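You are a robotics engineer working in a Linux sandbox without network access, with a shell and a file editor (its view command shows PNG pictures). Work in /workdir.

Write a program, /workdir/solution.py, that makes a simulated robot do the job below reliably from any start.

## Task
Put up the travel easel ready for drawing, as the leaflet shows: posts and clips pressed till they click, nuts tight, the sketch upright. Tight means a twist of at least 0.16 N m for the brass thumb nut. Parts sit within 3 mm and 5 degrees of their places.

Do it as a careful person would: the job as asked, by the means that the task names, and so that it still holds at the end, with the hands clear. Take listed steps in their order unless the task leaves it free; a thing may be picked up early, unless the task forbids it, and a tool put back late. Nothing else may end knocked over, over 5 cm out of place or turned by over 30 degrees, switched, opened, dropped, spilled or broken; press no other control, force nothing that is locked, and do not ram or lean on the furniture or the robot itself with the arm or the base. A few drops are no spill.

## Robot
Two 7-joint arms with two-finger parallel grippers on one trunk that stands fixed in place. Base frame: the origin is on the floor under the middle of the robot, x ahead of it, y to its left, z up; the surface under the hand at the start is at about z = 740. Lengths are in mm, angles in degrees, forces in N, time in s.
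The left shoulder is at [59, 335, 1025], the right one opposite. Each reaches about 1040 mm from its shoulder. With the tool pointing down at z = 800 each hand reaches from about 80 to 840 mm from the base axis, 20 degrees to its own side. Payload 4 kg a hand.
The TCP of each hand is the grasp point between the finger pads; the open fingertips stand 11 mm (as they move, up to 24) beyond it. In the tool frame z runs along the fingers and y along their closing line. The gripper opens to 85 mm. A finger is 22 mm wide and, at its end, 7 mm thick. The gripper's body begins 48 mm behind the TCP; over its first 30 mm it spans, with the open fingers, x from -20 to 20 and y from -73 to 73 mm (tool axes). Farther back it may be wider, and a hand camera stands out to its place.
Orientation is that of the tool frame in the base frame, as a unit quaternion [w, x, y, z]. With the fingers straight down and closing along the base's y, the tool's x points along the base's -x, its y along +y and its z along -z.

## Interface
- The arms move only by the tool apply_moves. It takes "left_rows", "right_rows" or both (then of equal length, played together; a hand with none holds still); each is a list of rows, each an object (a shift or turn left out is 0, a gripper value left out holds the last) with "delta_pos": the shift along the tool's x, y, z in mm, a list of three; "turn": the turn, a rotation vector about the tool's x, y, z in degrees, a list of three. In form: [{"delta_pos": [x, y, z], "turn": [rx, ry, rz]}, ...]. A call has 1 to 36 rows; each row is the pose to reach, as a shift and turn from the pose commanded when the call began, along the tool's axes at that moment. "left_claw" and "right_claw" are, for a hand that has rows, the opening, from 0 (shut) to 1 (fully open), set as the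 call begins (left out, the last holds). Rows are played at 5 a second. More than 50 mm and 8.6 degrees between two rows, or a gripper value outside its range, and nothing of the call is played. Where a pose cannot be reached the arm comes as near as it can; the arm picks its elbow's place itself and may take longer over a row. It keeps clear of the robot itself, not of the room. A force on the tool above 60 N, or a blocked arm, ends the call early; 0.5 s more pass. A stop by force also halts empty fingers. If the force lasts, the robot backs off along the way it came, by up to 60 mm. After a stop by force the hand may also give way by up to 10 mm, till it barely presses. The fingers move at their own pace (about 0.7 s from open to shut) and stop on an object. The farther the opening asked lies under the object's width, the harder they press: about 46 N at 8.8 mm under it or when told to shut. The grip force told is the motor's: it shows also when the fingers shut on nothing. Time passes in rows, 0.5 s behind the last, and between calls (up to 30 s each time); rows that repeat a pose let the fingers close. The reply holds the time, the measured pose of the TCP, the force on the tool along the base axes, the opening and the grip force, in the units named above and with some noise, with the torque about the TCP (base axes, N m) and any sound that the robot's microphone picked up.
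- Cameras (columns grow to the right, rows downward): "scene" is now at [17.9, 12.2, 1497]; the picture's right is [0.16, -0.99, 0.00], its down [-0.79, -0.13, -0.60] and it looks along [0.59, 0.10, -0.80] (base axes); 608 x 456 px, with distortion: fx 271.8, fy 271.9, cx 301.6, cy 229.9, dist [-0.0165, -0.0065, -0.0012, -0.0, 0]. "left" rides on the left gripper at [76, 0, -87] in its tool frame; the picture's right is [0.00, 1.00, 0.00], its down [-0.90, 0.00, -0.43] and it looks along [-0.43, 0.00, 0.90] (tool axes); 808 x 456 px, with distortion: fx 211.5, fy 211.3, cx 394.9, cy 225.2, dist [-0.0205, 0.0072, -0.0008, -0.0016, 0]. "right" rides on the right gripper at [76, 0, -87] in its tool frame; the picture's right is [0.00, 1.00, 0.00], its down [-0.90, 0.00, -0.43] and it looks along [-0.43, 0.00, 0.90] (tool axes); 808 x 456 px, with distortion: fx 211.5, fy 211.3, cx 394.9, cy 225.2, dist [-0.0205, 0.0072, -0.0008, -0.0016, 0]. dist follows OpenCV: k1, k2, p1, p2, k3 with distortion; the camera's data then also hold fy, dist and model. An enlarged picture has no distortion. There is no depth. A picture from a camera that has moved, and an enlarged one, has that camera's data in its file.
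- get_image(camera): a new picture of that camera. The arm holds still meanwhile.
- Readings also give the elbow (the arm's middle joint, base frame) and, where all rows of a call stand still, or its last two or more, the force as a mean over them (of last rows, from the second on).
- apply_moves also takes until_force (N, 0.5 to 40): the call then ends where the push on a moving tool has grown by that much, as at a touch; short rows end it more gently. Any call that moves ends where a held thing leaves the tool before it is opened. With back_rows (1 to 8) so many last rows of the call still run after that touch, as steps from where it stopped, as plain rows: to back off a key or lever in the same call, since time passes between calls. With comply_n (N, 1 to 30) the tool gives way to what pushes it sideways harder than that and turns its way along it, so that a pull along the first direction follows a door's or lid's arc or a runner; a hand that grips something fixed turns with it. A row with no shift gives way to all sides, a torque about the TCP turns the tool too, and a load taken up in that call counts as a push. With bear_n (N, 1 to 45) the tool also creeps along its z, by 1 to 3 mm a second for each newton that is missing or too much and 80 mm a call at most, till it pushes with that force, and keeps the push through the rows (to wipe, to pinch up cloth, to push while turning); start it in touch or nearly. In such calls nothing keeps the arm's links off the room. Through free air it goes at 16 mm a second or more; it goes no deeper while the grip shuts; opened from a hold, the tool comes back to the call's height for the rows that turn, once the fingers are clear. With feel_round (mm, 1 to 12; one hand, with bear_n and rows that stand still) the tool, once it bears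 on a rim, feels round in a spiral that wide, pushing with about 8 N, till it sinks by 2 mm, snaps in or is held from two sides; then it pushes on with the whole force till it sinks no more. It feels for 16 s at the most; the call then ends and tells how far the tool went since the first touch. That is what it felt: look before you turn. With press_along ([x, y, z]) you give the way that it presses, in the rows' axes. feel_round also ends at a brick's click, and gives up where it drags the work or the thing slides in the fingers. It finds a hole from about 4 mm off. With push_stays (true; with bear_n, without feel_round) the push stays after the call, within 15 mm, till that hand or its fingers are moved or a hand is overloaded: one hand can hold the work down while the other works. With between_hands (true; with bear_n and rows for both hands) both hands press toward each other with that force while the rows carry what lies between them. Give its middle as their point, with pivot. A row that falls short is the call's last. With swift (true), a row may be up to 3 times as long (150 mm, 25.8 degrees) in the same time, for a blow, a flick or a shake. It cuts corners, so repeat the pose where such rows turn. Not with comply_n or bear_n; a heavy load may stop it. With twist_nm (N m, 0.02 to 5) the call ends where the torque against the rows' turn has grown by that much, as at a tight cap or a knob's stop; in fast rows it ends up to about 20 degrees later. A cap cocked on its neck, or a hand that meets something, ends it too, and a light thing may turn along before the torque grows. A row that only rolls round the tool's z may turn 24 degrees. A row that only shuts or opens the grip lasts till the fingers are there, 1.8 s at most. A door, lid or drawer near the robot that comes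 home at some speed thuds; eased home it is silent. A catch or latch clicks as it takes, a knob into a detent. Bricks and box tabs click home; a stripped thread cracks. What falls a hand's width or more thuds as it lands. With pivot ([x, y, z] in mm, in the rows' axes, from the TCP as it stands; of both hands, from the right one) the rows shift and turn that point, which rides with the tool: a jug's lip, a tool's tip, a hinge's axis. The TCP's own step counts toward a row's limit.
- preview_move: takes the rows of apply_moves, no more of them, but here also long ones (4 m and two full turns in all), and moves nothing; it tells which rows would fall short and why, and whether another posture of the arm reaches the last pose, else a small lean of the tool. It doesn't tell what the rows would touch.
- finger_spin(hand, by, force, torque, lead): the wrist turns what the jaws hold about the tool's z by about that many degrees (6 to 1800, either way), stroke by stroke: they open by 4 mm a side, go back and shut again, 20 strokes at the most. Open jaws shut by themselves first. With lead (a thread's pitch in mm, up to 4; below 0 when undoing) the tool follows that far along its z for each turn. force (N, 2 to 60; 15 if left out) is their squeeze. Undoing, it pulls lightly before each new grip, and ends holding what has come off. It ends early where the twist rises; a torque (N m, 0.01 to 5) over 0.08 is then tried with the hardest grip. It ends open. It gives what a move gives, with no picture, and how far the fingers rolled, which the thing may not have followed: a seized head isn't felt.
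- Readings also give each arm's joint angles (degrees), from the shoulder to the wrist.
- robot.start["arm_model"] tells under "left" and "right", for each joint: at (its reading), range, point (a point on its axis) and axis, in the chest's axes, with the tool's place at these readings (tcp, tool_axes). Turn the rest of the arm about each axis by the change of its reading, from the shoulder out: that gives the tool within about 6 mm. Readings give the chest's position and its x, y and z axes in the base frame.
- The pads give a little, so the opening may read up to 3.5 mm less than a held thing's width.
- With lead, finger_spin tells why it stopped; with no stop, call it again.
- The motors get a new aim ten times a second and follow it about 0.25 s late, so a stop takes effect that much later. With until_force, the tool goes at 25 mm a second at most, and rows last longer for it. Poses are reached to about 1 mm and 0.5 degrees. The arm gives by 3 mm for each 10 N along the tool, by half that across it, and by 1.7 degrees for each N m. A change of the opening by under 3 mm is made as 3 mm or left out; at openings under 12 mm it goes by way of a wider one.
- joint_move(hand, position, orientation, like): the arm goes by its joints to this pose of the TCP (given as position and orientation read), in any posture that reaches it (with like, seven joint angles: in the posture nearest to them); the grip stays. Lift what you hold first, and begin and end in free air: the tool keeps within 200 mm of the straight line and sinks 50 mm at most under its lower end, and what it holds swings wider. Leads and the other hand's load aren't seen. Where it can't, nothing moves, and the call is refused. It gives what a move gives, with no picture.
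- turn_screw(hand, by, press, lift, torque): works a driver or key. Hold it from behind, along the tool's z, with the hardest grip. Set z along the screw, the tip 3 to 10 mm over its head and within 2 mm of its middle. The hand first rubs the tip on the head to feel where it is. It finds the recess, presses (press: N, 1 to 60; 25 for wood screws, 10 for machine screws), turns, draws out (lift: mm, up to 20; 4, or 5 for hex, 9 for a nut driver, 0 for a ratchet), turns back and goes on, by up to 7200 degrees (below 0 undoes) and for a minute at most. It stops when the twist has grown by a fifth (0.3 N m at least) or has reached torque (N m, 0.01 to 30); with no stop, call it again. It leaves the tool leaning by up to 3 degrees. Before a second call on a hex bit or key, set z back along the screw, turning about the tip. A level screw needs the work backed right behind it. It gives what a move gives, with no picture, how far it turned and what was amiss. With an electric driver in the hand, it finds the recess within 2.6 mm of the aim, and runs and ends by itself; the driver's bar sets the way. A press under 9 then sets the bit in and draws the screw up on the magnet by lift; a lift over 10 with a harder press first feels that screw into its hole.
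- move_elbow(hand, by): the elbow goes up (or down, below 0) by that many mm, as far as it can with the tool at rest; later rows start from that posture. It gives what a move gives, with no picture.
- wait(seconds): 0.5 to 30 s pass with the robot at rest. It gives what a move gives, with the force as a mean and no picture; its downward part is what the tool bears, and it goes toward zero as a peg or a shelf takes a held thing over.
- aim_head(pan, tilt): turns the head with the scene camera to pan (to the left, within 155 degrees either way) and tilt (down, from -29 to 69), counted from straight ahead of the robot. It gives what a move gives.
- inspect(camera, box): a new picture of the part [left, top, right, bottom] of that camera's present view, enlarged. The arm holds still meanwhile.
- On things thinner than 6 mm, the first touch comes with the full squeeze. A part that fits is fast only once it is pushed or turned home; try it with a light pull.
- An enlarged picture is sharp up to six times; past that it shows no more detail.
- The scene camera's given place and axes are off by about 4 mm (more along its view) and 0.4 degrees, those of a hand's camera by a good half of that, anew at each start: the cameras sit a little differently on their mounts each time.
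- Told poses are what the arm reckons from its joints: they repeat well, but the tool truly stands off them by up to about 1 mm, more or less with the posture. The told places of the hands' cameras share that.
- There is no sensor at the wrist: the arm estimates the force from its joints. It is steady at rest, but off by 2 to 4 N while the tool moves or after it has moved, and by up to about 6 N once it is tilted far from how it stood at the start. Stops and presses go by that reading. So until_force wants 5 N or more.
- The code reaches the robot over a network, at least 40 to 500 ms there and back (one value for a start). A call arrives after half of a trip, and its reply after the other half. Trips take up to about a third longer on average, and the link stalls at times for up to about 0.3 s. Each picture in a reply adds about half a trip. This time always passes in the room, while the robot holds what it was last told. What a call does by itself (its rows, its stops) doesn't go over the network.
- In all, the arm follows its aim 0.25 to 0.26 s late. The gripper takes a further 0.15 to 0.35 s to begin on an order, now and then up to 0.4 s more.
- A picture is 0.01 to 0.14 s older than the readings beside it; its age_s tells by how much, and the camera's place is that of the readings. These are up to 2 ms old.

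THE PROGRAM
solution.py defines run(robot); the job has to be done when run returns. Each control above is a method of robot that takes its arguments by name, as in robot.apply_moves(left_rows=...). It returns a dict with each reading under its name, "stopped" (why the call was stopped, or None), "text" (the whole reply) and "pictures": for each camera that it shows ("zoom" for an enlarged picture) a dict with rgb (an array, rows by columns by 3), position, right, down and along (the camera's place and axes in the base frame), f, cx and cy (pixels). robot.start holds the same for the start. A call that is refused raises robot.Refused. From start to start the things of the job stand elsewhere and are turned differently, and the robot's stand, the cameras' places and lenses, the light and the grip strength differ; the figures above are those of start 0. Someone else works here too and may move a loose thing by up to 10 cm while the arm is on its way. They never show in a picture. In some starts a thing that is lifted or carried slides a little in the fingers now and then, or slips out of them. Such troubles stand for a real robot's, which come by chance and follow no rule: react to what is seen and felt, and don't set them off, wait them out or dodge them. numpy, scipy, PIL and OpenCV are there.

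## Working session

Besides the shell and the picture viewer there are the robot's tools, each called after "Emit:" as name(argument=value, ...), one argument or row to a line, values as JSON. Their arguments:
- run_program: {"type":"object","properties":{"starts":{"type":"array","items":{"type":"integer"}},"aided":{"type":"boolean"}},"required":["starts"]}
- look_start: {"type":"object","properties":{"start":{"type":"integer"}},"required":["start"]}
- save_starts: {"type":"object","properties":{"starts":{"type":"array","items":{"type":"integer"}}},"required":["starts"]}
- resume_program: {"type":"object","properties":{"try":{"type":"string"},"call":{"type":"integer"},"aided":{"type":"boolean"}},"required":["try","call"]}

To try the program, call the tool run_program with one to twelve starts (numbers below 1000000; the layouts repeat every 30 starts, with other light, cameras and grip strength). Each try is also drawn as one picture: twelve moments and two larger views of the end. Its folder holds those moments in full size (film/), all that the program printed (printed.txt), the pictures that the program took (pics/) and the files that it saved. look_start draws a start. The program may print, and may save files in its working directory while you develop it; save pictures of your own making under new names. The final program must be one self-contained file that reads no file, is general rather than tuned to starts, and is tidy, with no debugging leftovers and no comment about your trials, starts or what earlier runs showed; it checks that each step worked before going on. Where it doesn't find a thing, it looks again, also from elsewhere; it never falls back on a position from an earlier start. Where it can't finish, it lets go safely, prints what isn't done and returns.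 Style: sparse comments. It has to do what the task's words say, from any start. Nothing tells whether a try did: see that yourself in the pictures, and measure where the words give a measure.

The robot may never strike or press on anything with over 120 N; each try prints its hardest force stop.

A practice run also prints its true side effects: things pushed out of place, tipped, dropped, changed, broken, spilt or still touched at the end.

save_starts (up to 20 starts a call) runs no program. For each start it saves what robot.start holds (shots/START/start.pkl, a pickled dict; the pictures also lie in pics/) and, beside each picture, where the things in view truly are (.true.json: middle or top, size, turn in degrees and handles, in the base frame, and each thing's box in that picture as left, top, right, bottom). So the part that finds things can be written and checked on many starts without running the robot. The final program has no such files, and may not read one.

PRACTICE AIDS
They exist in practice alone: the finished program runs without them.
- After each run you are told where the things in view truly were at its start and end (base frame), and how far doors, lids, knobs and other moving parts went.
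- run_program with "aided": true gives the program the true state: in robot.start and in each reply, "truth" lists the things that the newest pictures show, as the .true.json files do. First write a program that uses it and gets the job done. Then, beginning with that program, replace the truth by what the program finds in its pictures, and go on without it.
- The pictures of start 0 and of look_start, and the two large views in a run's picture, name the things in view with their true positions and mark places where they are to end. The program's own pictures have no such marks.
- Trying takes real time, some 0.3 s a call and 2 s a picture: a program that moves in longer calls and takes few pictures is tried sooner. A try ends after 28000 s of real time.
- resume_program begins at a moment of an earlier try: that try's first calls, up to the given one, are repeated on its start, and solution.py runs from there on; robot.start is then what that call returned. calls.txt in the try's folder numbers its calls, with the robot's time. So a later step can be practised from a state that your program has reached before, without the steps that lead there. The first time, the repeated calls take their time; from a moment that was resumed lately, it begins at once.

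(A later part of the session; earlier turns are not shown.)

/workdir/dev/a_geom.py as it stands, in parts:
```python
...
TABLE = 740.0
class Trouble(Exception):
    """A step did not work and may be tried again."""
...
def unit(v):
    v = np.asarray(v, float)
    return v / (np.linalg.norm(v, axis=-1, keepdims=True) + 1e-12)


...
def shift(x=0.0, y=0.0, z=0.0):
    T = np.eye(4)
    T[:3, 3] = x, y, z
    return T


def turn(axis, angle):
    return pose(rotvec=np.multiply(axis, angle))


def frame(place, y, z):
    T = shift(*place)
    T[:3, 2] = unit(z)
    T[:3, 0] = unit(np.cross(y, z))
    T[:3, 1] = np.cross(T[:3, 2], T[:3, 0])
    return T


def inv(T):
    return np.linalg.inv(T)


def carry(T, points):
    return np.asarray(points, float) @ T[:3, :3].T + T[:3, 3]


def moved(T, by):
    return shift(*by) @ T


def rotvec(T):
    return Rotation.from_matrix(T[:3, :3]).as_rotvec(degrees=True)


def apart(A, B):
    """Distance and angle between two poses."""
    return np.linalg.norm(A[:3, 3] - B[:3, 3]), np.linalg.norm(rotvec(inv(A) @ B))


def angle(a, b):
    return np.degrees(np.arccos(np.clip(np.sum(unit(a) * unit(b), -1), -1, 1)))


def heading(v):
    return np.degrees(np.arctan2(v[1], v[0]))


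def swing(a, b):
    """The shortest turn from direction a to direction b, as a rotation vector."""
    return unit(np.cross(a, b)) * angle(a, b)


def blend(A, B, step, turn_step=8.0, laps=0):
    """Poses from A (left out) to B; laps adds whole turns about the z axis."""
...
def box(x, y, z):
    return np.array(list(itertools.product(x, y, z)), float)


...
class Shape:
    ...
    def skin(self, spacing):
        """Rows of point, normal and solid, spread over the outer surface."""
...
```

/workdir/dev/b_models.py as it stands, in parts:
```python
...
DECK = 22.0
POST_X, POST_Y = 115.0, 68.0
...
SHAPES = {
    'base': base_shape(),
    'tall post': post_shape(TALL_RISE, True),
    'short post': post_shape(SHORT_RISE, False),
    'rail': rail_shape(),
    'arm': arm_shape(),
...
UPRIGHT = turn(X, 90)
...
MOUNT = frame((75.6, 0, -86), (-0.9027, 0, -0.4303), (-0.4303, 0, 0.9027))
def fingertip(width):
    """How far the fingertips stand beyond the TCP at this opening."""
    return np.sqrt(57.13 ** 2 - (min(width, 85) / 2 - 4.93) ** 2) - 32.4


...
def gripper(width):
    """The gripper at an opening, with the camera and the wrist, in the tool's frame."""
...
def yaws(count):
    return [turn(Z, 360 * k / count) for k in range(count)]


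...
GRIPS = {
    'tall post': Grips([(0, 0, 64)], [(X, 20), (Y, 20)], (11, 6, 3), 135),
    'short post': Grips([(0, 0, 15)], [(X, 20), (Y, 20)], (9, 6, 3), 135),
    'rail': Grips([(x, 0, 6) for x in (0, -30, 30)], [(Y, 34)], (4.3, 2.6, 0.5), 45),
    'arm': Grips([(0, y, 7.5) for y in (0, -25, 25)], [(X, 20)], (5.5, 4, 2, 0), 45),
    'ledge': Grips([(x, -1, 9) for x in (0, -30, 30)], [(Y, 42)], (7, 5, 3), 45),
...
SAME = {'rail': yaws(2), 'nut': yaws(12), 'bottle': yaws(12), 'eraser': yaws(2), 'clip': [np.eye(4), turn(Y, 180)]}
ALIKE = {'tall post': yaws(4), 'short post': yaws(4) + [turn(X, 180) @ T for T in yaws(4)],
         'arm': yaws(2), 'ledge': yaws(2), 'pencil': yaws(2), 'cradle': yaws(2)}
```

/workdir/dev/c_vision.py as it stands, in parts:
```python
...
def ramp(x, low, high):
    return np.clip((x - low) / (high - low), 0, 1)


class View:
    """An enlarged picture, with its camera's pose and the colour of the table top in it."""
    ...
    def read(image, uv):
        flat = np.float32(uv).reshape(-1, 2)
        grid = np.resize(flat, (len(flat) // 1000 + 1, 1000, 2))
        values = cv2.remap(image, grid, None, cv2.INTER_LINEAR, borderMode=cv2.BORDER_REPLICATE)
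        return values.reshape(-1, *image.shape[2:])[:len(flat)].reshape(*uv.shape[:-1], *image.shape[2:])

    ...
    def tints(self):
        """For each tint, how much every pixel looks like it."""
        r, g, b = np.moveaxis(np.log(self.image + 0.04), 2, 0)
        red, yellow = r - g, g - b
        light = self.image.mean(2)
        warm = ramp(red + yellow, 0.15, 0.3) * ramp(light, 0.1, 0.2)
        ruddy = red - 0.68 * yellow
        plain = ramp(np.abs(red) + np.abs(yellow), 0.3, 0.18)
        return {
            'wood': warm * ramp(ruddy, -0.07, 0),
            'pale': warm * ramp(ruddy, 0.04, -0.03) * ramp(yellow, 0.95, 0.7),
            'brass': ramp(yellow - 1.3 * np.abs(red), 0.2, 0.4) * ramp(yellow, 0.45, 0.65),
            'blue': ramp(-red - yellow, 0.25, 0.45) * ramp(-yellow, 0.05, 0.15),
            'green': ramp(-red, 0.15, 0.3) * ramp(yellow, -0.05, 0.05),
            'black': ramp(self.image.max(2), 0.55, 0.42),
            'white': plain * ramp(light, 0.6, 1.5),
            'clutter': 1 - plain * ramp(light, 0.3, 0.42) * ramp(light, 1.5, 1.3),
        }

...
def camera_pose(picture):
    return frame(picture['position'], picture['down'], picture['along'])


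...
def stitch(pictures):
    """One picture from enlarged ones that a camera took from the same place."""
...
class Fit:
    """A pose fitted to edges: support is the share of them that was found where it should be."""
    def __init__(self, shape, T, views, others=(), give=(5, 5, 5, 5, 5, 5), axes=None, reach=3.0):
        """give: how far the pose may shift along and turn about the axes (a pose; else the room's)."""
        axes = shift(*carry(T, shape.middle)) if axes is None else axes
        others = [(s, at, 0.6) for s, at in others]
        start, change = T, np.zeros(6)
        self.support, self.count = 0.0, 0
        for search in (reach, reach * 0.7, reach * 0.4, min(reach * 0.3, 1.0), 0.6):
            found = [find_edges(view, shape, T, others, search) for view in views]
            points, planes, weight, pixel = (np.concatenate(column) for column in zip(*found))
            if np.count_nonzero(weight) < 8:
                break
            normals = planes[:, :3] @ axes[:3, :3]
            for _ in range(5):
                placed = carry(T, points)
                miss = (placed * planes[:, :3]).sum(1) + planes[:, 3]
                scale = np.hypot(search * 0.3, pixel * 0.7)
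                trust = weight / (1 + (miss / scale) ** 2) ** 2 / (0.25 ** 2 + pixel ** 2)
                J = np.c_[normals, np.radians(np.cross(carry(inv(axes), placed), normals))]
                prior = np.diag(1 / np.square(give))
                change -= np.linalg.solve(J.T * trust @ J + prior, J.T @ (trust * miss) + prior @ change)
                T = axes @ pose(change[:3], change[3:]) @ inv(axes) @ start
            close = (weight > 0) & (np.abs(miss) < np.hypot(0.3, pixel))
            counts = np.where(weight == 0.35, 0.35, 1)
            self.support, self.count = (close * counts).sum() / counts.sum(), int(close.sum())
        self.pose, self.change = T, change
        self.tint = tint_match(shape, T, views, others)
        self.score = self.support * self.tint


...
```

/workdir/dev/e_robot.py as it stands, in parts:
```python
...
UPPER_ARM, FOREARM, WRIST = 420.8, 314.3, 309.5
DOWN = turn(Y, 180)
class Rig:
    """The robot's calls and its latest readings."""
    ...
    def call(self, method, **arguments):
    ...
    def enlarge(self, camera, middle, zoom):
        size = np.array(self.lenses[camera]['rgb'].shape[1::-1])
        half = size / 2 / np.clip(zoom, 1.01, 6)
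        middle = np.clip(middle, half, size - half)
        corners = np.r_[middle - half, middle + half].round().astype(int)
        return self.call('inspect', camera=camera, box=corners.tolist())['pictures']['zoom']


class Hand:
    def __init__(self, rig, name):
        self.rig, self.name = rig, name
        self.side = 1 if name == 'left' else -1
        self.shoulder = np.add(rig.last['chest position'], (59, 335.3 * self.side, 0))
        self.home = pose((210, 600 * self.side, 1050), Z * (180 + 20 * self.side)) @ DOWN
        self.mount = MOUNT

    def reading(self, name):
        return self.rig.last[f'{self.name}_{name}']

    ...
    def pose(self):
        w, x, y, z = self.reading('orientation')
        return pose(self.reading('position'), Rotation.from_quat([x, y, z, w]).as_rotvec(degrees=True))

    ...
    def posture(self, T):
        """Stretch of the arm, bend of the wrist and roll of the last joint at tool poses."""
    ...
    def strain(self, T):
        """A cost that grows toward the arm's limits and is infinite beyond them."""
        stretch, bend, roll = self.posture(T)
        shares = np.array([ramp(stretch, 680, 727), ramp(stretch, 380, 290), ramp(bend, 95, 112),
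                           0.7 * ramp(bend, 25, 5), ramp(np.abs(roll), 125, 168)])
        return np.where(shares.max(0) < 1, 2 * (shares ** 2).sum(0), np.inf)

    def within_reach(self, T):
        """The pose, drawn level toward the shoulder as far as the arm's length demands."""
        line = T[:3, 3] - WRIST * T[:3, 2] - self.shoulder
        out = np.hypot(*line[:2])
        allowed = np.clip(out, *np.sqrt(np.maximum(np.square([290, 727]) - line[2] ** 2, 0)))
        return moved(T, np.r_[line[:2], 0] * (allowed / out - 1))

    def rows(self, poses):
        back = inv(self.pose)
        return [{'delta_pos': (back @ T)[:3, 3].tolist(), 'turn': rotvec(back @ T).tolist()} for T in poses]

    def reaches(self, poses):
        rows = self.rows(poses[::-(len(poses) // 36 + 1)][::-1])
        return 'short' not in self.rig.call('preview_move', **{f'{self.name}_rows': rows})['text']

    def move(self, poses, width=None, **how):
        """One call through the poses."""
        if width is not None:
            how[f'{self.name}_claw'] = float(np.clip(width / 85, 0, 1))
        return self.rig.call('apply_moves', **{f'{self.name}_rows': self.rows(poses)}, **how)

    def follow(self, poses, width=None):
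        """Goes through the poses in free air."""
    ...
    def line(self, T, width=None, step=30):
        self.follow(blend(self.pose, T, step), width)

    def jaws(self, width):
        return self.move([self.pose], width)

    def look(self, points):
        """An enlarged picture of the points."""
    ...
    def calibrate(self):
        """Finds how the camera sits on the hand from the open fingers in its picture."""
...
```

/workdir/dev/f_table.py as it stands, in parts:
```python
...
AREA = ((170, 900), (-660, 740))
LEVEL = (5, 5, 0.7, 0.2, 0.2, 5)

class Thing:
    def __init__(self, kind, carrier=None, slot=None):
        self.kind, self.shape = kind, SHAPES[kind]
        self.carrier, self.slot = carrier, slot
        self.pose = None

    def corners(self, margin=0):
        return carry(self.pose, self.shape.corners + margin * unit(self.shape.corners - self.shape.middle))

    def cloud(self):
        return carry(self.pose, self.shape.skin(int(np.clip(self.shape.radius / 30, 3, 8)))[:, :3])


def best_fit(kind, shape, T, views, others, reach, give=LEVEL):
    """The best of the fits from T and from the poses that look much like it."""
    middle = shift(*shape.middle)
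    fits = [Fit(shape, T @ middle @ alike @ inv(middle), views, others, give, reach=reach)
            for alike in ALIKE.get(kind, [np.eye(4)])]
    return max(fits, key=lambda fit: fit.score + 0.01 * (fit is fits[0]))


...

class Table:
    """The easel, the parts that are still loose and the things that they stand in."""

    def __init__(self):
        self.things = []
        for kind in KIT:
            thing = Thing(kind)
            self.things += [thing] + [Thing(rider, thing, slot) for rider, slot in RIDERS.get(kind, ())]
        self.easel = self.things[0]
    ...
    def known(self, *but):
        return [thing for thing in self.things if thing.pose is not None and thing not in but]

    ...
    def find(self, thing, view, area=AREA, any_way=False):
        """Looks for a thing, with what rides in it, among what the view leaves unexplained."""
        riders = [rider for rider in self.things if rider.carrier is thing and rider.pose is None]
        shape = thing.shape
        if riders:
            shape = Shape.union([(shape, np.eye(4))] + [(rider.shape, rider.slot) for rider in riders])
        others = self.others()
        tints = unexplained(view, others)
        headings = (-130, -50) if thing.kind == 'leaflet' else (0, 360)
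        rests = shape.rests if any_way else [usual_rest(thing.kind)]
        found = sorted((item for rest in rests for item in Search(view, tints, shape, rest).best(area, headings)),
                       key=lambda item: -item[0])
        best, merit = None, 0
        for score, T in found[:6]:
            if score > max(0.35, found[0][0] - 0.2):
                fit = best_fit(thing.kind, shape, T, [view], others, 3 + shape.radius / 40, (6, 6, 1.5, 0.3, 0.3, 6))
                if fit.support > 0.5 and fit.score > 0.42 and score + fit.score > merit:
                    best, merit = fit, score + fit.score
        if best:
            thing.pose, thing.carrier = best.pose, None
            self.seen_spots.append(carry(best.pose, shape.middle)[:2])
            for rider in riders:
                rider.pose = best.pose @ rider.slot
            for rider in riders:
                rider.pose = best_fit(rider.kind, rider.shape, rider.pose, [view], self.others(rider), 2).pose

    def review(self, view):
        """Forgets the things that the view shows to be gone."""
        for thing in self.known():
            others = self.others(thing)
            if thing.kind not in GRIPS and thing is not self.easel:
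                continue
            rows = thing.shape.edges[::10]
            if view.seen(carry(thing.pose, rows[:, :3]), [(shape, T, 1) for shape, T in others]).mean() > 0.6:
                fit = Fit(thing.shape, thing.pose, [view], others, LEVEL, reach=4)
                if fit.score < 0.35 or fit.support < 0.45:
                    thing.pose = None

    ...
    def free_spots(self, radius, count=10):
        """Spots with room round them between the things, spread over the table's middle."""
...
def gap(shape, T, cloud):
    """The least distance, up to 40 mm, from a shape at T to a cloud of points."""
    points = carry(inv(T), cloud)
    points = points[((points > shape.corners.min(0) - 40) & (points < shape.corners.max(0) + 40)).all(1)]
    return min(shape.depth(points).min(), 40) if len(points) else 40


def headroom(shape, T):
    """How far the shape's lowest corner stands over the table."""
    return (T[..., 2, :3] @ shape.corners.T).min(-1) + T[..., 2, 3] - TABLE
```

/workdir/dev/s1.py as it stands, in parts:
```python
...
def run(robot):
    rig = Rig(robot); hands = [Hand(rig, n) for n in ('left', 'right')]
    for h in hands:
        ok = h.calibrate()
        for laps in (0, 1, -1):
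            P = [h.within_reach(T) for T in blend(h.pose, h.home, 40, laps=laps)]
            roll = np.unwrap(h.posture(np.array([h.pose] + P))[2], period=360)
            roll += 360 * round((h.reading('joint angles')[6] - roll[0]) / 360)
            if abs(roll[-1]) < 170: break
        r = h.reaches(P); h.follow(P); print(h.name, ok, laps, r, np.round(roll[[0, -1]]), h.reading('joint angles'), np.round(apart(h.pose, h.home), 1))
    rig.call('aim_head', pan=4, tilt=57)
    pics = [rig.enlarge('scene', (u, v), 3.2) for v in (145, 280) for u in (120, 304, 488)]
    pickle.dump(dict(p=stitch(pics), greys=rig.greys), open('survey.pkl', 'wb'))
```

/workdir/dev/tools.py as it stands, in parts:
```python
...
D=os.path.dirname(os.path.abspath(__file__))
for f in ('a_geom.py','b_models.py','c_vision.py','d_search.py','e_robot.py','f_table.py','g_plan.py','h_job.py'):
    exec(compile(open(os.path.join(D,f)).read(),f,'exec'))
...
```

```bash
cd /workdir/dev; python - <<'E'
s=open('c_vision.py').read()
s=s.replace("ramp(red + yellow, 0.15, 0.3)","ramp(red + yellow, 0.12, 0.26)").replace("ramp(ruddy, -0.07, 0)","ramp(ruddy, -0.05, 0.02)").replace("ramp(ruddy, 0.04, -0.03)","ramp(ruddy, 0.08, 0.01)")
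s=s.replace("""            counts = np.where(weight == 0.35, 0.35, 1)
            self.support, self.count = (close * counts).sum() / counts.sum(), int(close.sum())
""","""            counts = np.where(weight == 0.35, 0.35, 1)
            facing = counts[:, None] * (planes[:, :3] @ T[:3, :3]) ** 4
            weakest = ((close @ facing + 1) / (facing.sum(0) + 1)).min()
            self.support = 0.6 * (close @ counts) / counts.sum() + 0.4 * weakest
""").replace("self.support, self.count = 0.0, 0","self.support = 0.0")
open('c_vision.py','w').write(s)
s=open('f_table.py').read()
s=s.replace("LEVEL = (5, 5, 0.7, 0.2, 0.2, 5)","LEVEL = (5, 5, 0.05, 0.05, 0.05, 5)")
a=s.index('def best_fit'); b=s.index('class Table')
s=s[:a]+'''def laid(shape, T):
    """The pose nearest to T in which the shape rests on the table."""
    rest = max(shape.rests, key=lambda rest: rest[2, :3] @ T[2, :3])
    middle = shift(*carry(T, shape.middle))
    T = middle @ pose(rotvec=swing(T[:3, :3] @ rest[2, :3], Z)) @ inv(middle) @ T
    return moved(T, -Z * headroom(shape, T))


def usual_rest(kind):
    """How a thing of this kind is laid out."""
    T = {'short post': turn(Y, 90), 'clip': UPRIGHT}.get(kind)
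    return np.eye(4) if T is None else moved(T, -Z * carry(T, SHAPES[kind].corners)[:, 2].min())


def best_fit(kind, shape, T, views, others, reach, give=LEVEL, lying=False):
    """The best of the fits from T and from the poses that look much like it."""
    middle = shift(*shape.middle)
    starts = [T @ middle @ alike @ inv(middle) for alike in ALIKE.get(kind, [np.eye(4)])]
    fits = [Fit(shape, laid(shape, T) if lying else T, views, others, give, reach=reach) for T in starts]
    return max(fits, key=lambda fit: fit.score + 0.01 * (fit is fits[0]))


def wide_fit(shape, starts, views, others, give, axes, reach=4):
    """The fit from the first start, or a clearly better one from the others if that is poor."""
    best = Fit(shape, starts[0], views, others, give, axes, reach)
    for T in starts[1:]:
        if best.support < 0.8:
            fit = Fit(shape, T, views, others, give, axes, reach)
            best = fit if fit.score > best.score + 0.05 else best
    return best


'''+s[b:]
s=s.replace("""                fit = best_fit(thing.kind, shape, T, [view], others, 3 + shape.radius / 40, (6, 6, 1.5, 0.3, 0.3, 6))
                if fit.support > 0.5 and fit.score > 0.42 and score + fit.score > merit:""","""                give = LEVEL if thing.kind in GRIPS else (6, 6, 1.5, 0.3, 0.3, 6)
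                fit = best_fit(thing.kind, shape, T, [view], others, 3 + shape.radius / 40, give, thing.kind in GRIPS)
                if fit.support > 0.48 and fit.score > 0.36 and score + fit.score > merit:""")
s=s.replace("""        self.pose = None

    def corners""","""        self.pose = None
        self.lying = carrier is None

    def corners""")
s=s.replace("thing.pose, thing.carrier = best.pose, None","thing.pose, thing.carrier, thing.lying = best.pose, None, True")
open('f_table.py','w').write(s)
E
cat > g_plan.py <<'E'


# ---------------------------------------------------------------- choosing grips and ways

HOVER, SPARE, GAP = 70.0, 10.0, 14.0


class Seat:
    """A place for a part on the easel; it goes in by depth, against the direction out."""

    def __init__(self, name, kind, place, depth, out=None):
        self.name, self.kind, self.place, self.depth = name, kind, place, depth
        self.out = place[:3, 2] if out is None else out


class Surroundings:
    """The room that a hand has while it handles a thing."""

    def __init__(self, table, thing=None):
        sure = [other for other in table.known(thing) if other is table.easel or thing and other is thing.carrier]
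        self.sure, self.rough = (np.vstack([np.zeros((1, 3))] + [other.cloud() for other in group])
                                 for group in (sure, table.known(thing, *sure)))
        self.all = np.vstack([self.sure, self.rough])

    def room(self, shape, T):
        return min(gap(shape, T, self.all), headroom(shape, T))

    def grip_cost(self, T, width):
        """What it costs to close on something at T; infinite where the hand would hit something."""
        shape = gripper(round(width + SPARE))
        T = T @ shift(z=fingertip(width) - fingertip(width + SPARE))
        if headroom(shape, T) < 1.2 or gap(shape, T, self.sure) < 0.8:
            return np.inf
        near = min(gap(shape, T, self.rough), self.room(gripper(85), T @ shift(z=-HOVER)))
        return np.inf if near < 1.5 else 5 * ramp(near, 10, 1.5) ** 2


def pose_cost(hand, T, lift):
    """What the arm's reach and the camera's view cost at tool poses, hovering and lifted too."""
    lifted = T.copy()
    lifted[..., :3, 3] += lift
    strain = np.maximum.reduce([hand.strain(T), hand.strain(T @ shift(z=-HOVER)), hand.strain(lifted)])
    tilt, slant = angle(T[..., :3, 2], -Z), angle(T[..., :3, :3] @ MOUNT[:3, 2], -Z)
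    return np.where(tilt > 66, np.inf, strain + (tilt / 55) ** 2 + 2.5 * ramp(slant, 45, 80) ** 2)


class Plan:
    """The cheapest chain of grips that takes a thing to a goal, set down on the way if need be.

    Stops are (pose, lift, toll, seat); the goals have no toll. Room is checked only for the
    grips that a chain uses, and the search is repeated till a whole chain has passed.
    """

    def __init__(self, hands, table, thing, stops, banned, square=False):
        self.hands, self.thing, self.grips = hands, thing, GRIPS[thing.kind]
        self.around = Surroundings(table, thing)
        self.stops = [(thing.pose, Z * 35, np.inf, None)] + stops
        poses, lifts, self.tolls = (np.array(column) for column in list(zip(*self.stops))[:3])
        self.tools = poses[:, None] @ self.grips.poses
        free = headroom(gripper(round(self.grips.widths.max())), self.tools) > 1.2
        self.costs = np.full((len(poses), len(hands), len(self.grips.poses)), np.inf)
        for k, hand in enumerate(hands):
            lift = np.broadcast_to(lifts[:, None], (*free.shape, 3))[free]
            self.costs[:, k][free] = pose_cost(hand, self.tools[free], lift)
            for other, T in banned:
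                if other is hand:
                    alike = np.abs(self.tools - T)[..., :3, :].max(-2) < (0.2, 0.2, 0.2, 8)
                    self.costs[:, k][alike.all(-1)] = np.inf
        self.costs += self.grips.costs / 2
        if square:
            self.costs[np.ix_(self.tolls == 0, range(len(hands)), self.grips.leans > 0)] = np.inf
        self.checked = set()
        self.cost, self.legs = self.cheapest()
        while not all([self.passes(stop, grip) for *ends, _, grip in self.legs for stop in ends]):
            self.cost, self.legs = self.cheapest()

    def cheapest(self):
        costs = self.costs.reshape(len(self.stops), -1)
        to_go, rounds = np.where(self.tolls == 0, 0, np.inf), []
        for _ in range(3):
            setting = costs + (to_go + self.tolls)[:, None]
            taking = costs + setting.min(0)
            rounds.append((taking, setting))
            to_go = np.where(self.tolls == 0, 0, taking.min(1))
        stop, legs = 0, []
        while self.tolls[stop] > 0 and np.isfinite(to_go[0]):
            taking, setting = rounds.pop()
            option = taking[stop].argmin()
            legs.append((stop, setting[:, option].argmin(), *divmod(option, len(self.grips.poses))))
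            stop = legs[-1][1]
        return to_go[0], legs

    def passes(self, stop, grip):
        """Adds the cost of the room at a grip, once; true if that changed nothing."""
        if (stop, grip) in self.checked:
            return True
        if stop not in self.checked:
            self.checked.add(stop)
            T, _, toll, seat = self.stops[stop]
            if stop and seat is None and gap(self.thing.shape, T, self.around.all) < 20:
                self.costs[stop] = np.inf
                return False
        self.checked.add((stop, grip))
        width = self.grips.widths[grip]
        if gap(gripper(round(width + SPARE)), self.grips.poses[grip], self.thing.shape.skin(4)[:, :3]) < 2.5:
            self.costs[:, :, grip] = np.inf
            return False
        cost = self.around.grip_cost(self.tools[stop, grip], width)
        self.costs[stop, :, grip] += cost
        return cost == 0


def ways(hand, goal, around, shapes):
    """Paths to a goal that keep the shapes (each with its pose in the hand) clear, the lowest first."""
    start = hand.pose
    for rise in (0, 20, 45, 70, 100, 140, 180, 230):
        level = max(start[2, 3], goal[2, 3]) + rise
        up, over = (hand.within_reach(moved(T, Z * (level - T[2, 3]))) for T in (start, goal))
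        options = []
        for laps in (0, 1, -1):
            across = [hand.within_reach(T) for T in blend(up, over, 40, laps=laps)]
            rolls = np.unwrap(hand.posture(np.array([start] + across))[2], period=360)
            rolls += 360 * round((hand.reading('joint angles')[6] - rolls[0]) / 360)
            options.append((abs(rolls[-1]), across))
        across = min(options, key=lambda option: option[0])[1]
        checks = [T for A, B in zip([up] + across, across) for T in blend(A, B, 22, 5)]
        if all(around.room(shape, T @ held) > 18 for T in checks for shape, held in shapes):
            yield [T for A, B in zip([start, up] + across, [up] + across + [goal]) for T in blend(A, B, 42, 8.3)
                   if max(apart(A, B)) > 0.3] + [goal]
E
python - <<'E'
s=open('/workdir/dev/e_robot.py').read()
s=s.replace('''        back = inv(self.pose)
        return [{'delta_pos': (back @ T)[:3, 3].tolist(), 'turn': rotvec(back @ T).tolist()} for T in poses]
''','''        rows, back, last = [], inv(self.pose), np.zeros(3)
        for T in poses:
            short = rotvec(back @ T)
            last = min(short, short - 360 * unit(short), key=lambda way: np.linalg.norm(way - last))
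            rows.append({'delta_pos': (back @ T)[:3, 3].tolist(), 'turn': last.tolist()})
        return rows
''')
s=s.replace('''        shares = np.array([ramp(stretch, 680, 727), ramp(stretch, 380, 290), ramp(bend, 95, 112),
                           0.7 * ramp(bend, 25, 5), ramp(np.abs(roll), 125, 168)])''','''        wrist = T[..., :3, 3] - WRIST * T[..., :3, 2]
        trunk = np.hypot(np.maximum(wrist[..., 0], 0), np.maximum(np.abs(wrist[..., 1]) - 330, 0))
        shares = np.array([ramp(stretch, 680, 727), ramp(stretch, 380, 290), ramp(trunk, 250, 150),
                           ramp(bend, 95, 112), 0.7 * ramp(bend, 25, 5), ramp(np.abs(roll), 125, 168)])''')
s=s.replace("""        self.mount = MOUNT

    def reading""","""        self.mount = MOUNT
        self.thing = self.held = None

    def reading""")
open('/workdir/dev/e_robot.py','w').write(s)
E
cat > h_job.py <<'E'


# ---------------------------------------------------------------- handling

class Worker:
    """Finds parts, takes them and sets them down."""

    def __init__(self, robot):
        self.rig = Rig(robot)
        self.hands = [Hand(self.rig, name) for name in ('left', 'right')]
        self.table = Table()
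        self.easel = self.table.easel
        self.head_error = np.eye(4)
        self.banned = []

    def travel(self, hand, goal, width=None):
        """Goes to a pose over everything on the table, once the other hand is out of the way."""
        shapes = [(gripper(round(max(width or 0, hand.width))), np.eye(4))]
        if hand.thing:
            shapes.append((hand.thing.shape, hand.held))
        for path in itertools.islice(ways(hand, goal, Surroundings(self.table, hand.thing), shapes), 3):
            if hand.reaches(path):
                return hand.follow(path, width)
        self.banned.append((hand, goal))
        raise Trouble(f'the {hand.name} hand has no way there')

    def park(self, but=None):
        for hand in self.hands:
            if hand is not but and apart(hand.pose, hand.home)[0] > 15:
                self.travel(hand, hand.home, 85)

    def overview(self):
        self.park()
        self.rig.call('aim_head', pan=4, tilt=53)
        picture = stitch([self.rig.enlarge('scene', (u, v), 3) for v in (150, 295) for u in (108, 304, 500)])
        return View(picture, camera_pose(picture) @ self.head_error, self.rig.greys['scene'])

    def look_from_above(self, spot, height=330):
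        """A picture of the table round a spot, by the hand that can best look down on it."""
        options = []
        for hand, yaw, lean in itertools.product(self.hands, range(0, 360, 30), (0, 15, 30, 45)):
            T = turn(Z, yaw) @ turn(Y, lean) @ DOWN
            eye = T @ MOUNT
            T = moved(T, np.r_[spot[:2], TABLE] - eye[:3, 3] - height * (eye[:3, 2] + 0.15 * eye[:3, 1]))
            options.append((float(hand.strain(T)) + angle(eye[:3, 2], -Z) / 30, hand, T))
        _, hand, T = min(options, key=lambda option: option[0])
        self.park(but=hand)
        self.travel(hand, T, 85)
        return hand.look(box((-150, 150), (-150, 150), (0,)) + np.r_[spot[:2], TABLE])

    def take_stock(self):
        for hand in self.hands:
            if not (hand.calibrate() or hand.calibrate()):
                hand.mount = MOUNT
        view = self.overview()
        self.table.find(self.easel, view)
        if self.easel.pose is not None:
            self.table.find_lost(view)
            shape, rough = self.easel.shape, self.easel.pose
            close = self.look_from_above(carry(rough, shape.middle))
            fit = Fit(shape, laid(shape, rough), [close], self.table.others(self.easel), LEVEL, reach=14)
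            fit = Fit(shape, fit.pose, [close], self.table.others(self.easel), LEVEL)
            if fit.support > 0.7:
                seen = Fit(shape, fit.pose, [view], give=(0.4, 0.4, 0.5, 0.04, 0.04, 0.04), axes=view.place, reach=14)
                self.head_error = inv(view.place) @ fit.pose @ inv(seen.pose) @ view.place
                view.place = view.place @ self.head_error
                for thing in self.table.known():
                    thing.pose = fit.pose @ inv(rough) @ thing.pose
                self.table.refit(view)

    def find_lost(self):
        """Looks for what is missing, from the head and then from above."""
        view = self.overview()
        self.table.review(view)
        self.table.find_lost(view)

    def stops(self, thing, seat):
        """Where a thing may be set down: its seat, a free socket, or the table."""
        E = self.easel.pose
        stops = [(E @ seat.place @ same, E[:3, :3] @ seat.out * (seat.depth + GAP), 0, seat)
                 for same in SAME.get(seat.kind, [np.eye(4)])]
        if 'post' in seat.kind:
            for socket in self.free_sockets(thing):
                for yaw in yaws(4):
                    loose = Seat(None, seat.kind, socket.place @ yaw, socket.depth)
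                    stops.append((E @ loose.place, Z * (loose.depth + GAP), 2.5, loose))
        rests = [rest for rest in thing.shape.rests if steady(thing.kind, rest)]
        for spot, yaw, rest in itertools.product(self.table.free_spots(thing.shape.radius), yaws(12), rests):
            stops.append((shift(*spot) @ yaw @ rest, Z * GAP, 3.5, None))
        return stops

    def free_sockets(self, thing):
        taken = [place for _, place in self.table.members[1:]]
        taken += [inv(self.easel.pose) @ other.pose for other in self.table.known(thing, self.easel)]
        return [seat for seat in POSTS if all(apart(seat.place, place)[0] > 20 for place in taken)]

    def bring(self, seat):
        """Takes a part to just above its seat; gives the hand that holds it and its goal on the easel."""
        chosen = None
        for _ in range(10):
            things = [thing for thing in self.table.known() if thing.kind == seat.kind and chosen in (None, thing)]
            if not things or self.easel.pose is None:
                raise Trouble(f'no {seat.kind} is to be seen')
            plan = min((Plan(self.hands, self.table, thing, self.stops(thing, seat), self.banned, seat.kind == 'nut')
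                        for thing in things), key=lambda plan: plan.cost)
            if not plan.legs:
                raise Trouble(f'the {seat.kind} cannot be gripped')
            _, stop, hand, grip = plan.legs[0]
            hand, chosen = self.hands[hand], plan.thing
            if not self.take(hand, chosen, plan.grips.poses[grip], plan.grips.widths[grip]):
                continue
            T, _, toll, target = plan.stops[stop]
            if toll == 0:
                return hand, Seat(seat.name, seat.kind, inv(plan.easel) @ T, seat.depth, seat.out)
            if target:
                self.insert(hand, target)
            else:
                self.lay_down(hand, T)
            self.let_go(hand, lying=target is None)
        raise Trouble(f'the {seat.kind} does not keep still')

    def take(self, hand, thing, grip, width):
        """Looks at a thing once more and lifts it; false if it lies otherwise than was planned for."""
        planned = thing.pose
        self.park(but=hand)
        self.travel(hand, planned @ grip @ shift(z=-HOVER), 85)
        views, others = [hand.look(thing.corners(16))], self.table.others(thing)
        give = LEVEL if thing.lying else (5, 5, 0.3, 1.5, 1.5, 5)
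        fit = best_fit(thing.kind, thing.shape, planned, views, others, 6, give, thing.lying)
        fit = wide_fit(thing.shape, [moved(fit.pose, by) for by in NUDGES], views, others, give, None)
        if fit.support < 0.6 or fit.score < 0.4:
            thing.pose = None
            raise Trouble(f'the {thing.kind} is not where it was')
        thing.pose = fit.pose
        if len(SAME.get(thing.kind, ())) > 2 and angle(fit.pose[:3, 2], Z) < 5:
            thing.pose = frame(fit.pose[:3, 3], planned[:3, 1], fit.pose[:3, 2])
        T = thing.pose @ grip
        around = Surroundings(self.table, thing)
        if max(apart(thing.pose, planned)) > 12 or np.isinf(around.grip_cost(T, width) + hand.strain(T)):
            return False
        hand.line(T @ shift(z=-32), width + SPARE, step=12)
        if hand.feel(T, 9) > 2.5:
            hand.line(T @ shift(z=-HOVER))
            self.banned.append((hand, T))
            raise Trouble(f'something is in the way of the {thing.kind}')
        hand.jaws(0 if thing.kind not in GENTLE else width - 4)
        hand.thing, hand.held = thing, inv(hand.pose) @ thing.pose
        hand.held[1, 3] -= carry(hand.held, grip[:3, 3])[1]
        if abs(hand.width - width + 1) > 3.5:
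            raise Trouble(f'the {thing.kind} is not between the fingers')
        thing.pose = None
        hand.line(hand.within_reach(moved(hand.pose, Z * 35)), step=9)
        thing.carrier = None
        return True

    def measure_load(self, hand, views):
        thing, tool = hand.thing, hand.pose
        starts = [tool @ slip @ hand.held for slip in SLIPS]
        fit = wide_fit(thing.shape, starts, views, self.table.others(), (4, 0.3, 4, 0.5, 5, 0.5), tool, 3)
        if fit.support < 0.5:
            raise Trouble(f'the {thing.kind} is not in the hand as it was taken')
        hand.held = inv(tool) @ fit.pose

    def measure_easel(self, views, near, loads=()):
        easel = self.easel
        starts = [moved(easel.pose, by) for by in NUDGES]
        others = self.table.others(easel) + list(loads)
        fit = wide_fit(easel.shape, starts, views, others, (3, 3, 0.5, 0.03, 0.03, 0.5), shift(*near))
        if fit.support < 0.5:
            easel.pose = None
            raise Trouble('the easel is not where it was')
        easel.pose = fit.pose

    def offer(self, hand, seat):
        """Holds the part just off its seat and measures both; gives the tool's pose that seats it."""
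        thing = hand.thing
        for attempt in range(3):
            home = self.easel.pose @ seat.place
            out = self.easel.pose[:3, :3] @ seat.out
            above = moved(home, out * (seat.depth + GAP)) @ inv(hand.held)
            if apart(hand.pose, above)[0] > 30:
                self.travel(hand, above)
            else:
                hand.line(above)
            corners = np.vstack([carry(T, thing.shape.corners) for T in (home, hand.pose @ hand.held)])
            views = [hand.look((corners[:, None] + box((-25, 25), (-25, 25), (0,))).reshape(-1, 3))]
            self.measure_load(hand, views)
            self.measure_easel(views, home[:3, 3], [(thing.shape, hand.pose @ hand.held)])
            tool = self.easel.pose @ seat.place @ inv(hand.held)
            if max(apart(moved(tool, out * (seat.depth + GAP)), hand.pose)) < 4:
                break
        return tool, out

    def insert(self, hand, seat):
        """Guides the part into its seat till it stops; gives how far it still stands off."""
        for attempt in range(3):
            tool, out = self.offer(hand, seat)
            hand.line(moved(tool, out * (seat.depth + 4)))
            left = hand.feel(moved(tool, -out * 2), 8, slow=10) - 2
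            if left < seat.depth - 5:
                return left
            hand.line(moved(hand.pose, out * (seat.depth + 5 - left)))
        raise Trouble(f'the {seat.kind} does not go in')

    def lay_down(self, hand, T):
        thing = hand.thing
        self.travel(hand, moved(T, Z * GAP) @ inv(hand.held))
        self.measure_load(hand, [hand.look(carry(hand.pose @ hand.held, thing.shape.corners * 1.6))])
        hand.line(moved(T, Z * 8) @ inv(hand.held))
        hand.feel(moved(T, -Z * 1.5) @ inv(hand.held), 6)

    def let_go(self, hand, lying=False):
        thing, T = hand.thing, hand.pose @ hand.held
        hand.jaws(hand.width + SPARE)
        thing.pose, thing.lying = laid(thing.shape, T) if lying else T, lying
        hand.thing = None
        hand.line(hand.within_reach(hand.pose @ shift(z=-HOVER)), step=15)
        return thing
E
python - <<'E'
s=open('/workdir/dev/g_plan.py').read()
s=s.replace("        self.around = Surroundings(table, thing)\n","        self.around, self.easel = Surroundings(table, thing), table.easel.pose\n")
s=s.replace('''class Surroundings:''','''POSTS = [Seat(f'the {side} {kind}', kind, shift(x, y, DECK), 16)
         for kind, y in (('tall post', POST_Y), ('short post', -POST_Y))
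         for side, x in (('left', -POST_X), ('right', POST_X))]
GENTLE = ('eraser', 'bottle')
NUDGES = [np.zeros(3)] + [step * way for step in (7, -7, 14, -14) for way in (X, Y)]
SLIPS = ([np.eye(4)] + [shift(*step * way) for step in (5, -5, 11, -11) for way in (Z, X)]
         + [turn(Y, step) for step in (7, -7, 16, -16)])


def steady(kind, rest):
    """Whether a part may be left lying so between two grips."""
    up = rest[2, :3]
    if 'post' in kind:
        return abs(up[2]) < 0.5
    if kind == 'clip':
        return abs(up[0]) < 0.5 and up[1] > -0.5
    return up[2] > 0.99 and kind not in ('board', 'pad')


class Surroundings:''')
open('/workdir/dev/g_plan.py','w').write(s)
s=open('/workdir/dev/e_robot.py').read()
s=s.replace('''    def jaws(self, width):''','''    def feel(self, T, force, slow=0):
        """Goes straight to T, slowly at both ends, or till it meets this force; gives what is left."""
        start = self.pose
        length = np.linalg.norm(T[:3, 3] - start[:3, 3])
        marks = [0]
        while marks[-1] < length:
            gentle = marks[-1] < slow or marks[-1] > length - 10
            marks.append(min(marks[-1] + (1.5 if gentle else max(4, length / 18)), length))
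        poses = []
        for mark in marks[1:] + marks[-1:]:
            poses.append(start @ pose(rotvec=rotvec(inv(start) @ T) * min(mark / 8, mark / length + 0.5, 1)))
            poses[-1][:3, 3] += (T[:3, 3] - start[:3, 3]) * mark / length
        self.move(poses, until_force=force)
        return (T[:3, 3] - self.pose[:3, 3]) @ unit(T[:3, 3] - start[:3, 3])

    def jaws(self, width):''')
open('/workdir/dev/e_robot.py','w').write(s)
s=open('/workdir/dev/f_table.py').read()
s=s.replace('''    def review(self, view):''','''    def refit(self, view):
        for thing in self.known(self.easel):
            if thing.kind in GRIPS and thing.lying:
                thing.pose = laid(thing.shape, thing.pose)
            else:
                thing.pose = frame(np.r_[thing.pose[:2, 3], TABLE], np.cross(Z, thing.pose[:3, 0]), Z)
            if thing.carrier:
                slot = thing.carrier.pose @ thing.slot
                thing.pose = slot @ turn(Z, 90 * round(heading((inv(slot) @ thing.pose)[:3, 0]) / 90))
            thing.pose = Fit(thing.shape, thing.pose, [view], self.others(thing), LEVEL, reach=5).pose

    def review(self, view):''')
open('/workdir/dev/f_table.py','w').write(s)
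E
```

```text
(no output)
```

```bash
cd /workdir; ls -la . dev runs | head -100; wc -l dev/*.py
```

```text
.:
total 60
drwxr-xr-x  7 agent agent  4096 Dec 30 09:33 .
drwxr-xr-x 22 root  root   4096 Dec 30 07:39 ..
drwxr-xr-x  2 agent agent  4096 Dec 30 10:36 dev
drwxr-xr-x  2 agent agent  4096 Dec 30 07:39 pics
drwxr-xr-x 14 agent agent  4096 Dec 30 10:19 runs
drwxr-xr-x 32 agent agent  4096 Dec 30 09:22 shots
-rw-r--r--  1 agent agent 31521 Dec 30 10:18 solution.py
drwxr-xr-x  3 agent agent  4096 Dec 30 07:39 start0

dev:
total 176
drwxr-xr-x 2 agent agent  4096 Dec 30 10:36 .
drwxr-xr-x 7 agent agent  4096 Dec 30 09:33 ..
-rw-r--r-- 1 agent agent  8561 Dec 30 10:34 a_geom.py
-rw-r--r-- 1 agent agent  9732 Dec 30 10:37 b_models.py
-rw-r--r-- 1 agent agent 10338 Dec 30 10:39 c_vision.py
-rw-r--r-- 1 agent agent  4451 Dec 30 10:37 d_search.py
-rw-r--r-- 1 agent agent  6906 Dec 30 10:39 e_robot.py
-rw-r--r-- 1 agent agent  7569 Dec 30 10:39 f_table.py
-rw-r--r-- 1 agent agent  7191 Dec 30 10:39 g_plan.py
-rw-r--r-- 1 agent agent 11016 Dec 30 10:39 h_job.py
-rw-r--r-- 1 agent agent  1480 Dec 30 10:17 k1.py
-rw-r--r-- 1 agent agent  1453 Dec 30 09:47 m1.py
-rw-r--r-- 1 agent agent  3242 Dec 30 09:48 m2.py
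-rw-r--r-- 1 agent agent   965 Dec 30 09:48 m3.py
-rw-r--r-- 1 agent agent   947 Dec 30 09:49 m4.py
-rw-r--r-- 1 agent agent  4756 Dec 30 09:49 m5.py
-rw-r--r-- 1 agent agent  1367 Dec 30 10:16 m6.py
-rw-r--r-- 1 agent agent  3195 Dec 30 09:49 metro.py
-rw-r--r-- 1 agent agent   686 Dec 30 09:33 mont.py
-rw-r--r-- 1 agent agent  1476 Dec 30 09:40 ortho.py
-rw-r--r-- 1 agent agent   386 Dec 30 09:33 p1.py
-rw-r--r-- 1 agent agent  1790 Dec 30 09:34 p2.py
-rw-r--r-- 1 agent agent  1736 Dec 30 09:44 p3.py
-rw-r--r-- 1 agent agent  2546 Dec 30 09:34 plib.py
-rw-r--r-- 1 agent agent  2788 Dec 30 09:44 probe_lib.py
-rw-r--r-- 1 agent agent   832 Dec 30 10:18 s1.py
-rw-r--r-- 1 agent agent  1098 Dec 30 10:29 t1.py
-rw-r--r-- 1 agent agent   996 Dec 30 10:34 t2.py
-rw-r--r-- 1 agent agent   816 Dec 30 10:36 t3.py
-rw-r--r-- 1 agent agent  2500 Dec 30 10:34 tools.py

runs:
total 56
drwxr-xr-x 14 agent agent 4096 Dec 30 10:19 .
drwxr-xr-x  7 agent agent 4096 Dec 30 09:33 ..
drwxr-xr-x  3 agent agent 4096 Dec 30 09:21 002_start1
drwxr-xr-x  4 agent agent 4096 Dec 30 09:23 004_start0
drwxr-xr-x  4 agent agent 4096 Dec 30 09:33 005_start0
drwxr-xr-x  4 agent agent 4096 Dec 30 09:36 006_start0
drwxr-xr-x  4 agent agent 4096 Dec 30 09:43 007_start0
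drwxr-xr-x  4 agent agent 4096 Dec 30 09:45 008_start0
drwxr-xr-x  4 agent agent 4096 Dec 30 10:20 009_start1
drwxr-xr-x  4 agent agent 4096 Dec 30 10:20 009_start11
drwxr-xr-x  4 agent agent 4096 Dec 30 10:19 009_start18
drwxr-xr-x  4 agent agent 4096 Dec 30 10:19 009_start24
drwxr-xr-x  4 agent agent 4096 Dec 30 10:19 009_start27
drwxr-xr-x  4 agent agent 4096 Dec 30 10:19 009_start9
   224 dev/a_geom.py
   201 dev/b_models.py
   201 dev/c_vision.py
    77 dev/d_search.py
   150 dev/e_robot.py
   161 dev/f_table.py
   148 dev/g_plan.py
   218 dev/h_job.py
    26 dev/k1.py
    23 dev/m1.py
    40 dev/m2.py
    14 dev/m3.py
    17 dev/m4.py
    55 dev/m5.py
    23 dev/m6.py
    52 dev/metro.py
    15 dev/mont.py
    24 dev/ortho.py
    11 dev/p1.py
    35 dev/p2.py
    32 dev/p3.py
    59 dev/plib.py
    52 dev/probe_lib.py
    14 dev/s1.py
    21 dev/t1.py
    19 dev/t2.py
    13 dev/t3.py
    38 dev/tools.py
  1963 total
```

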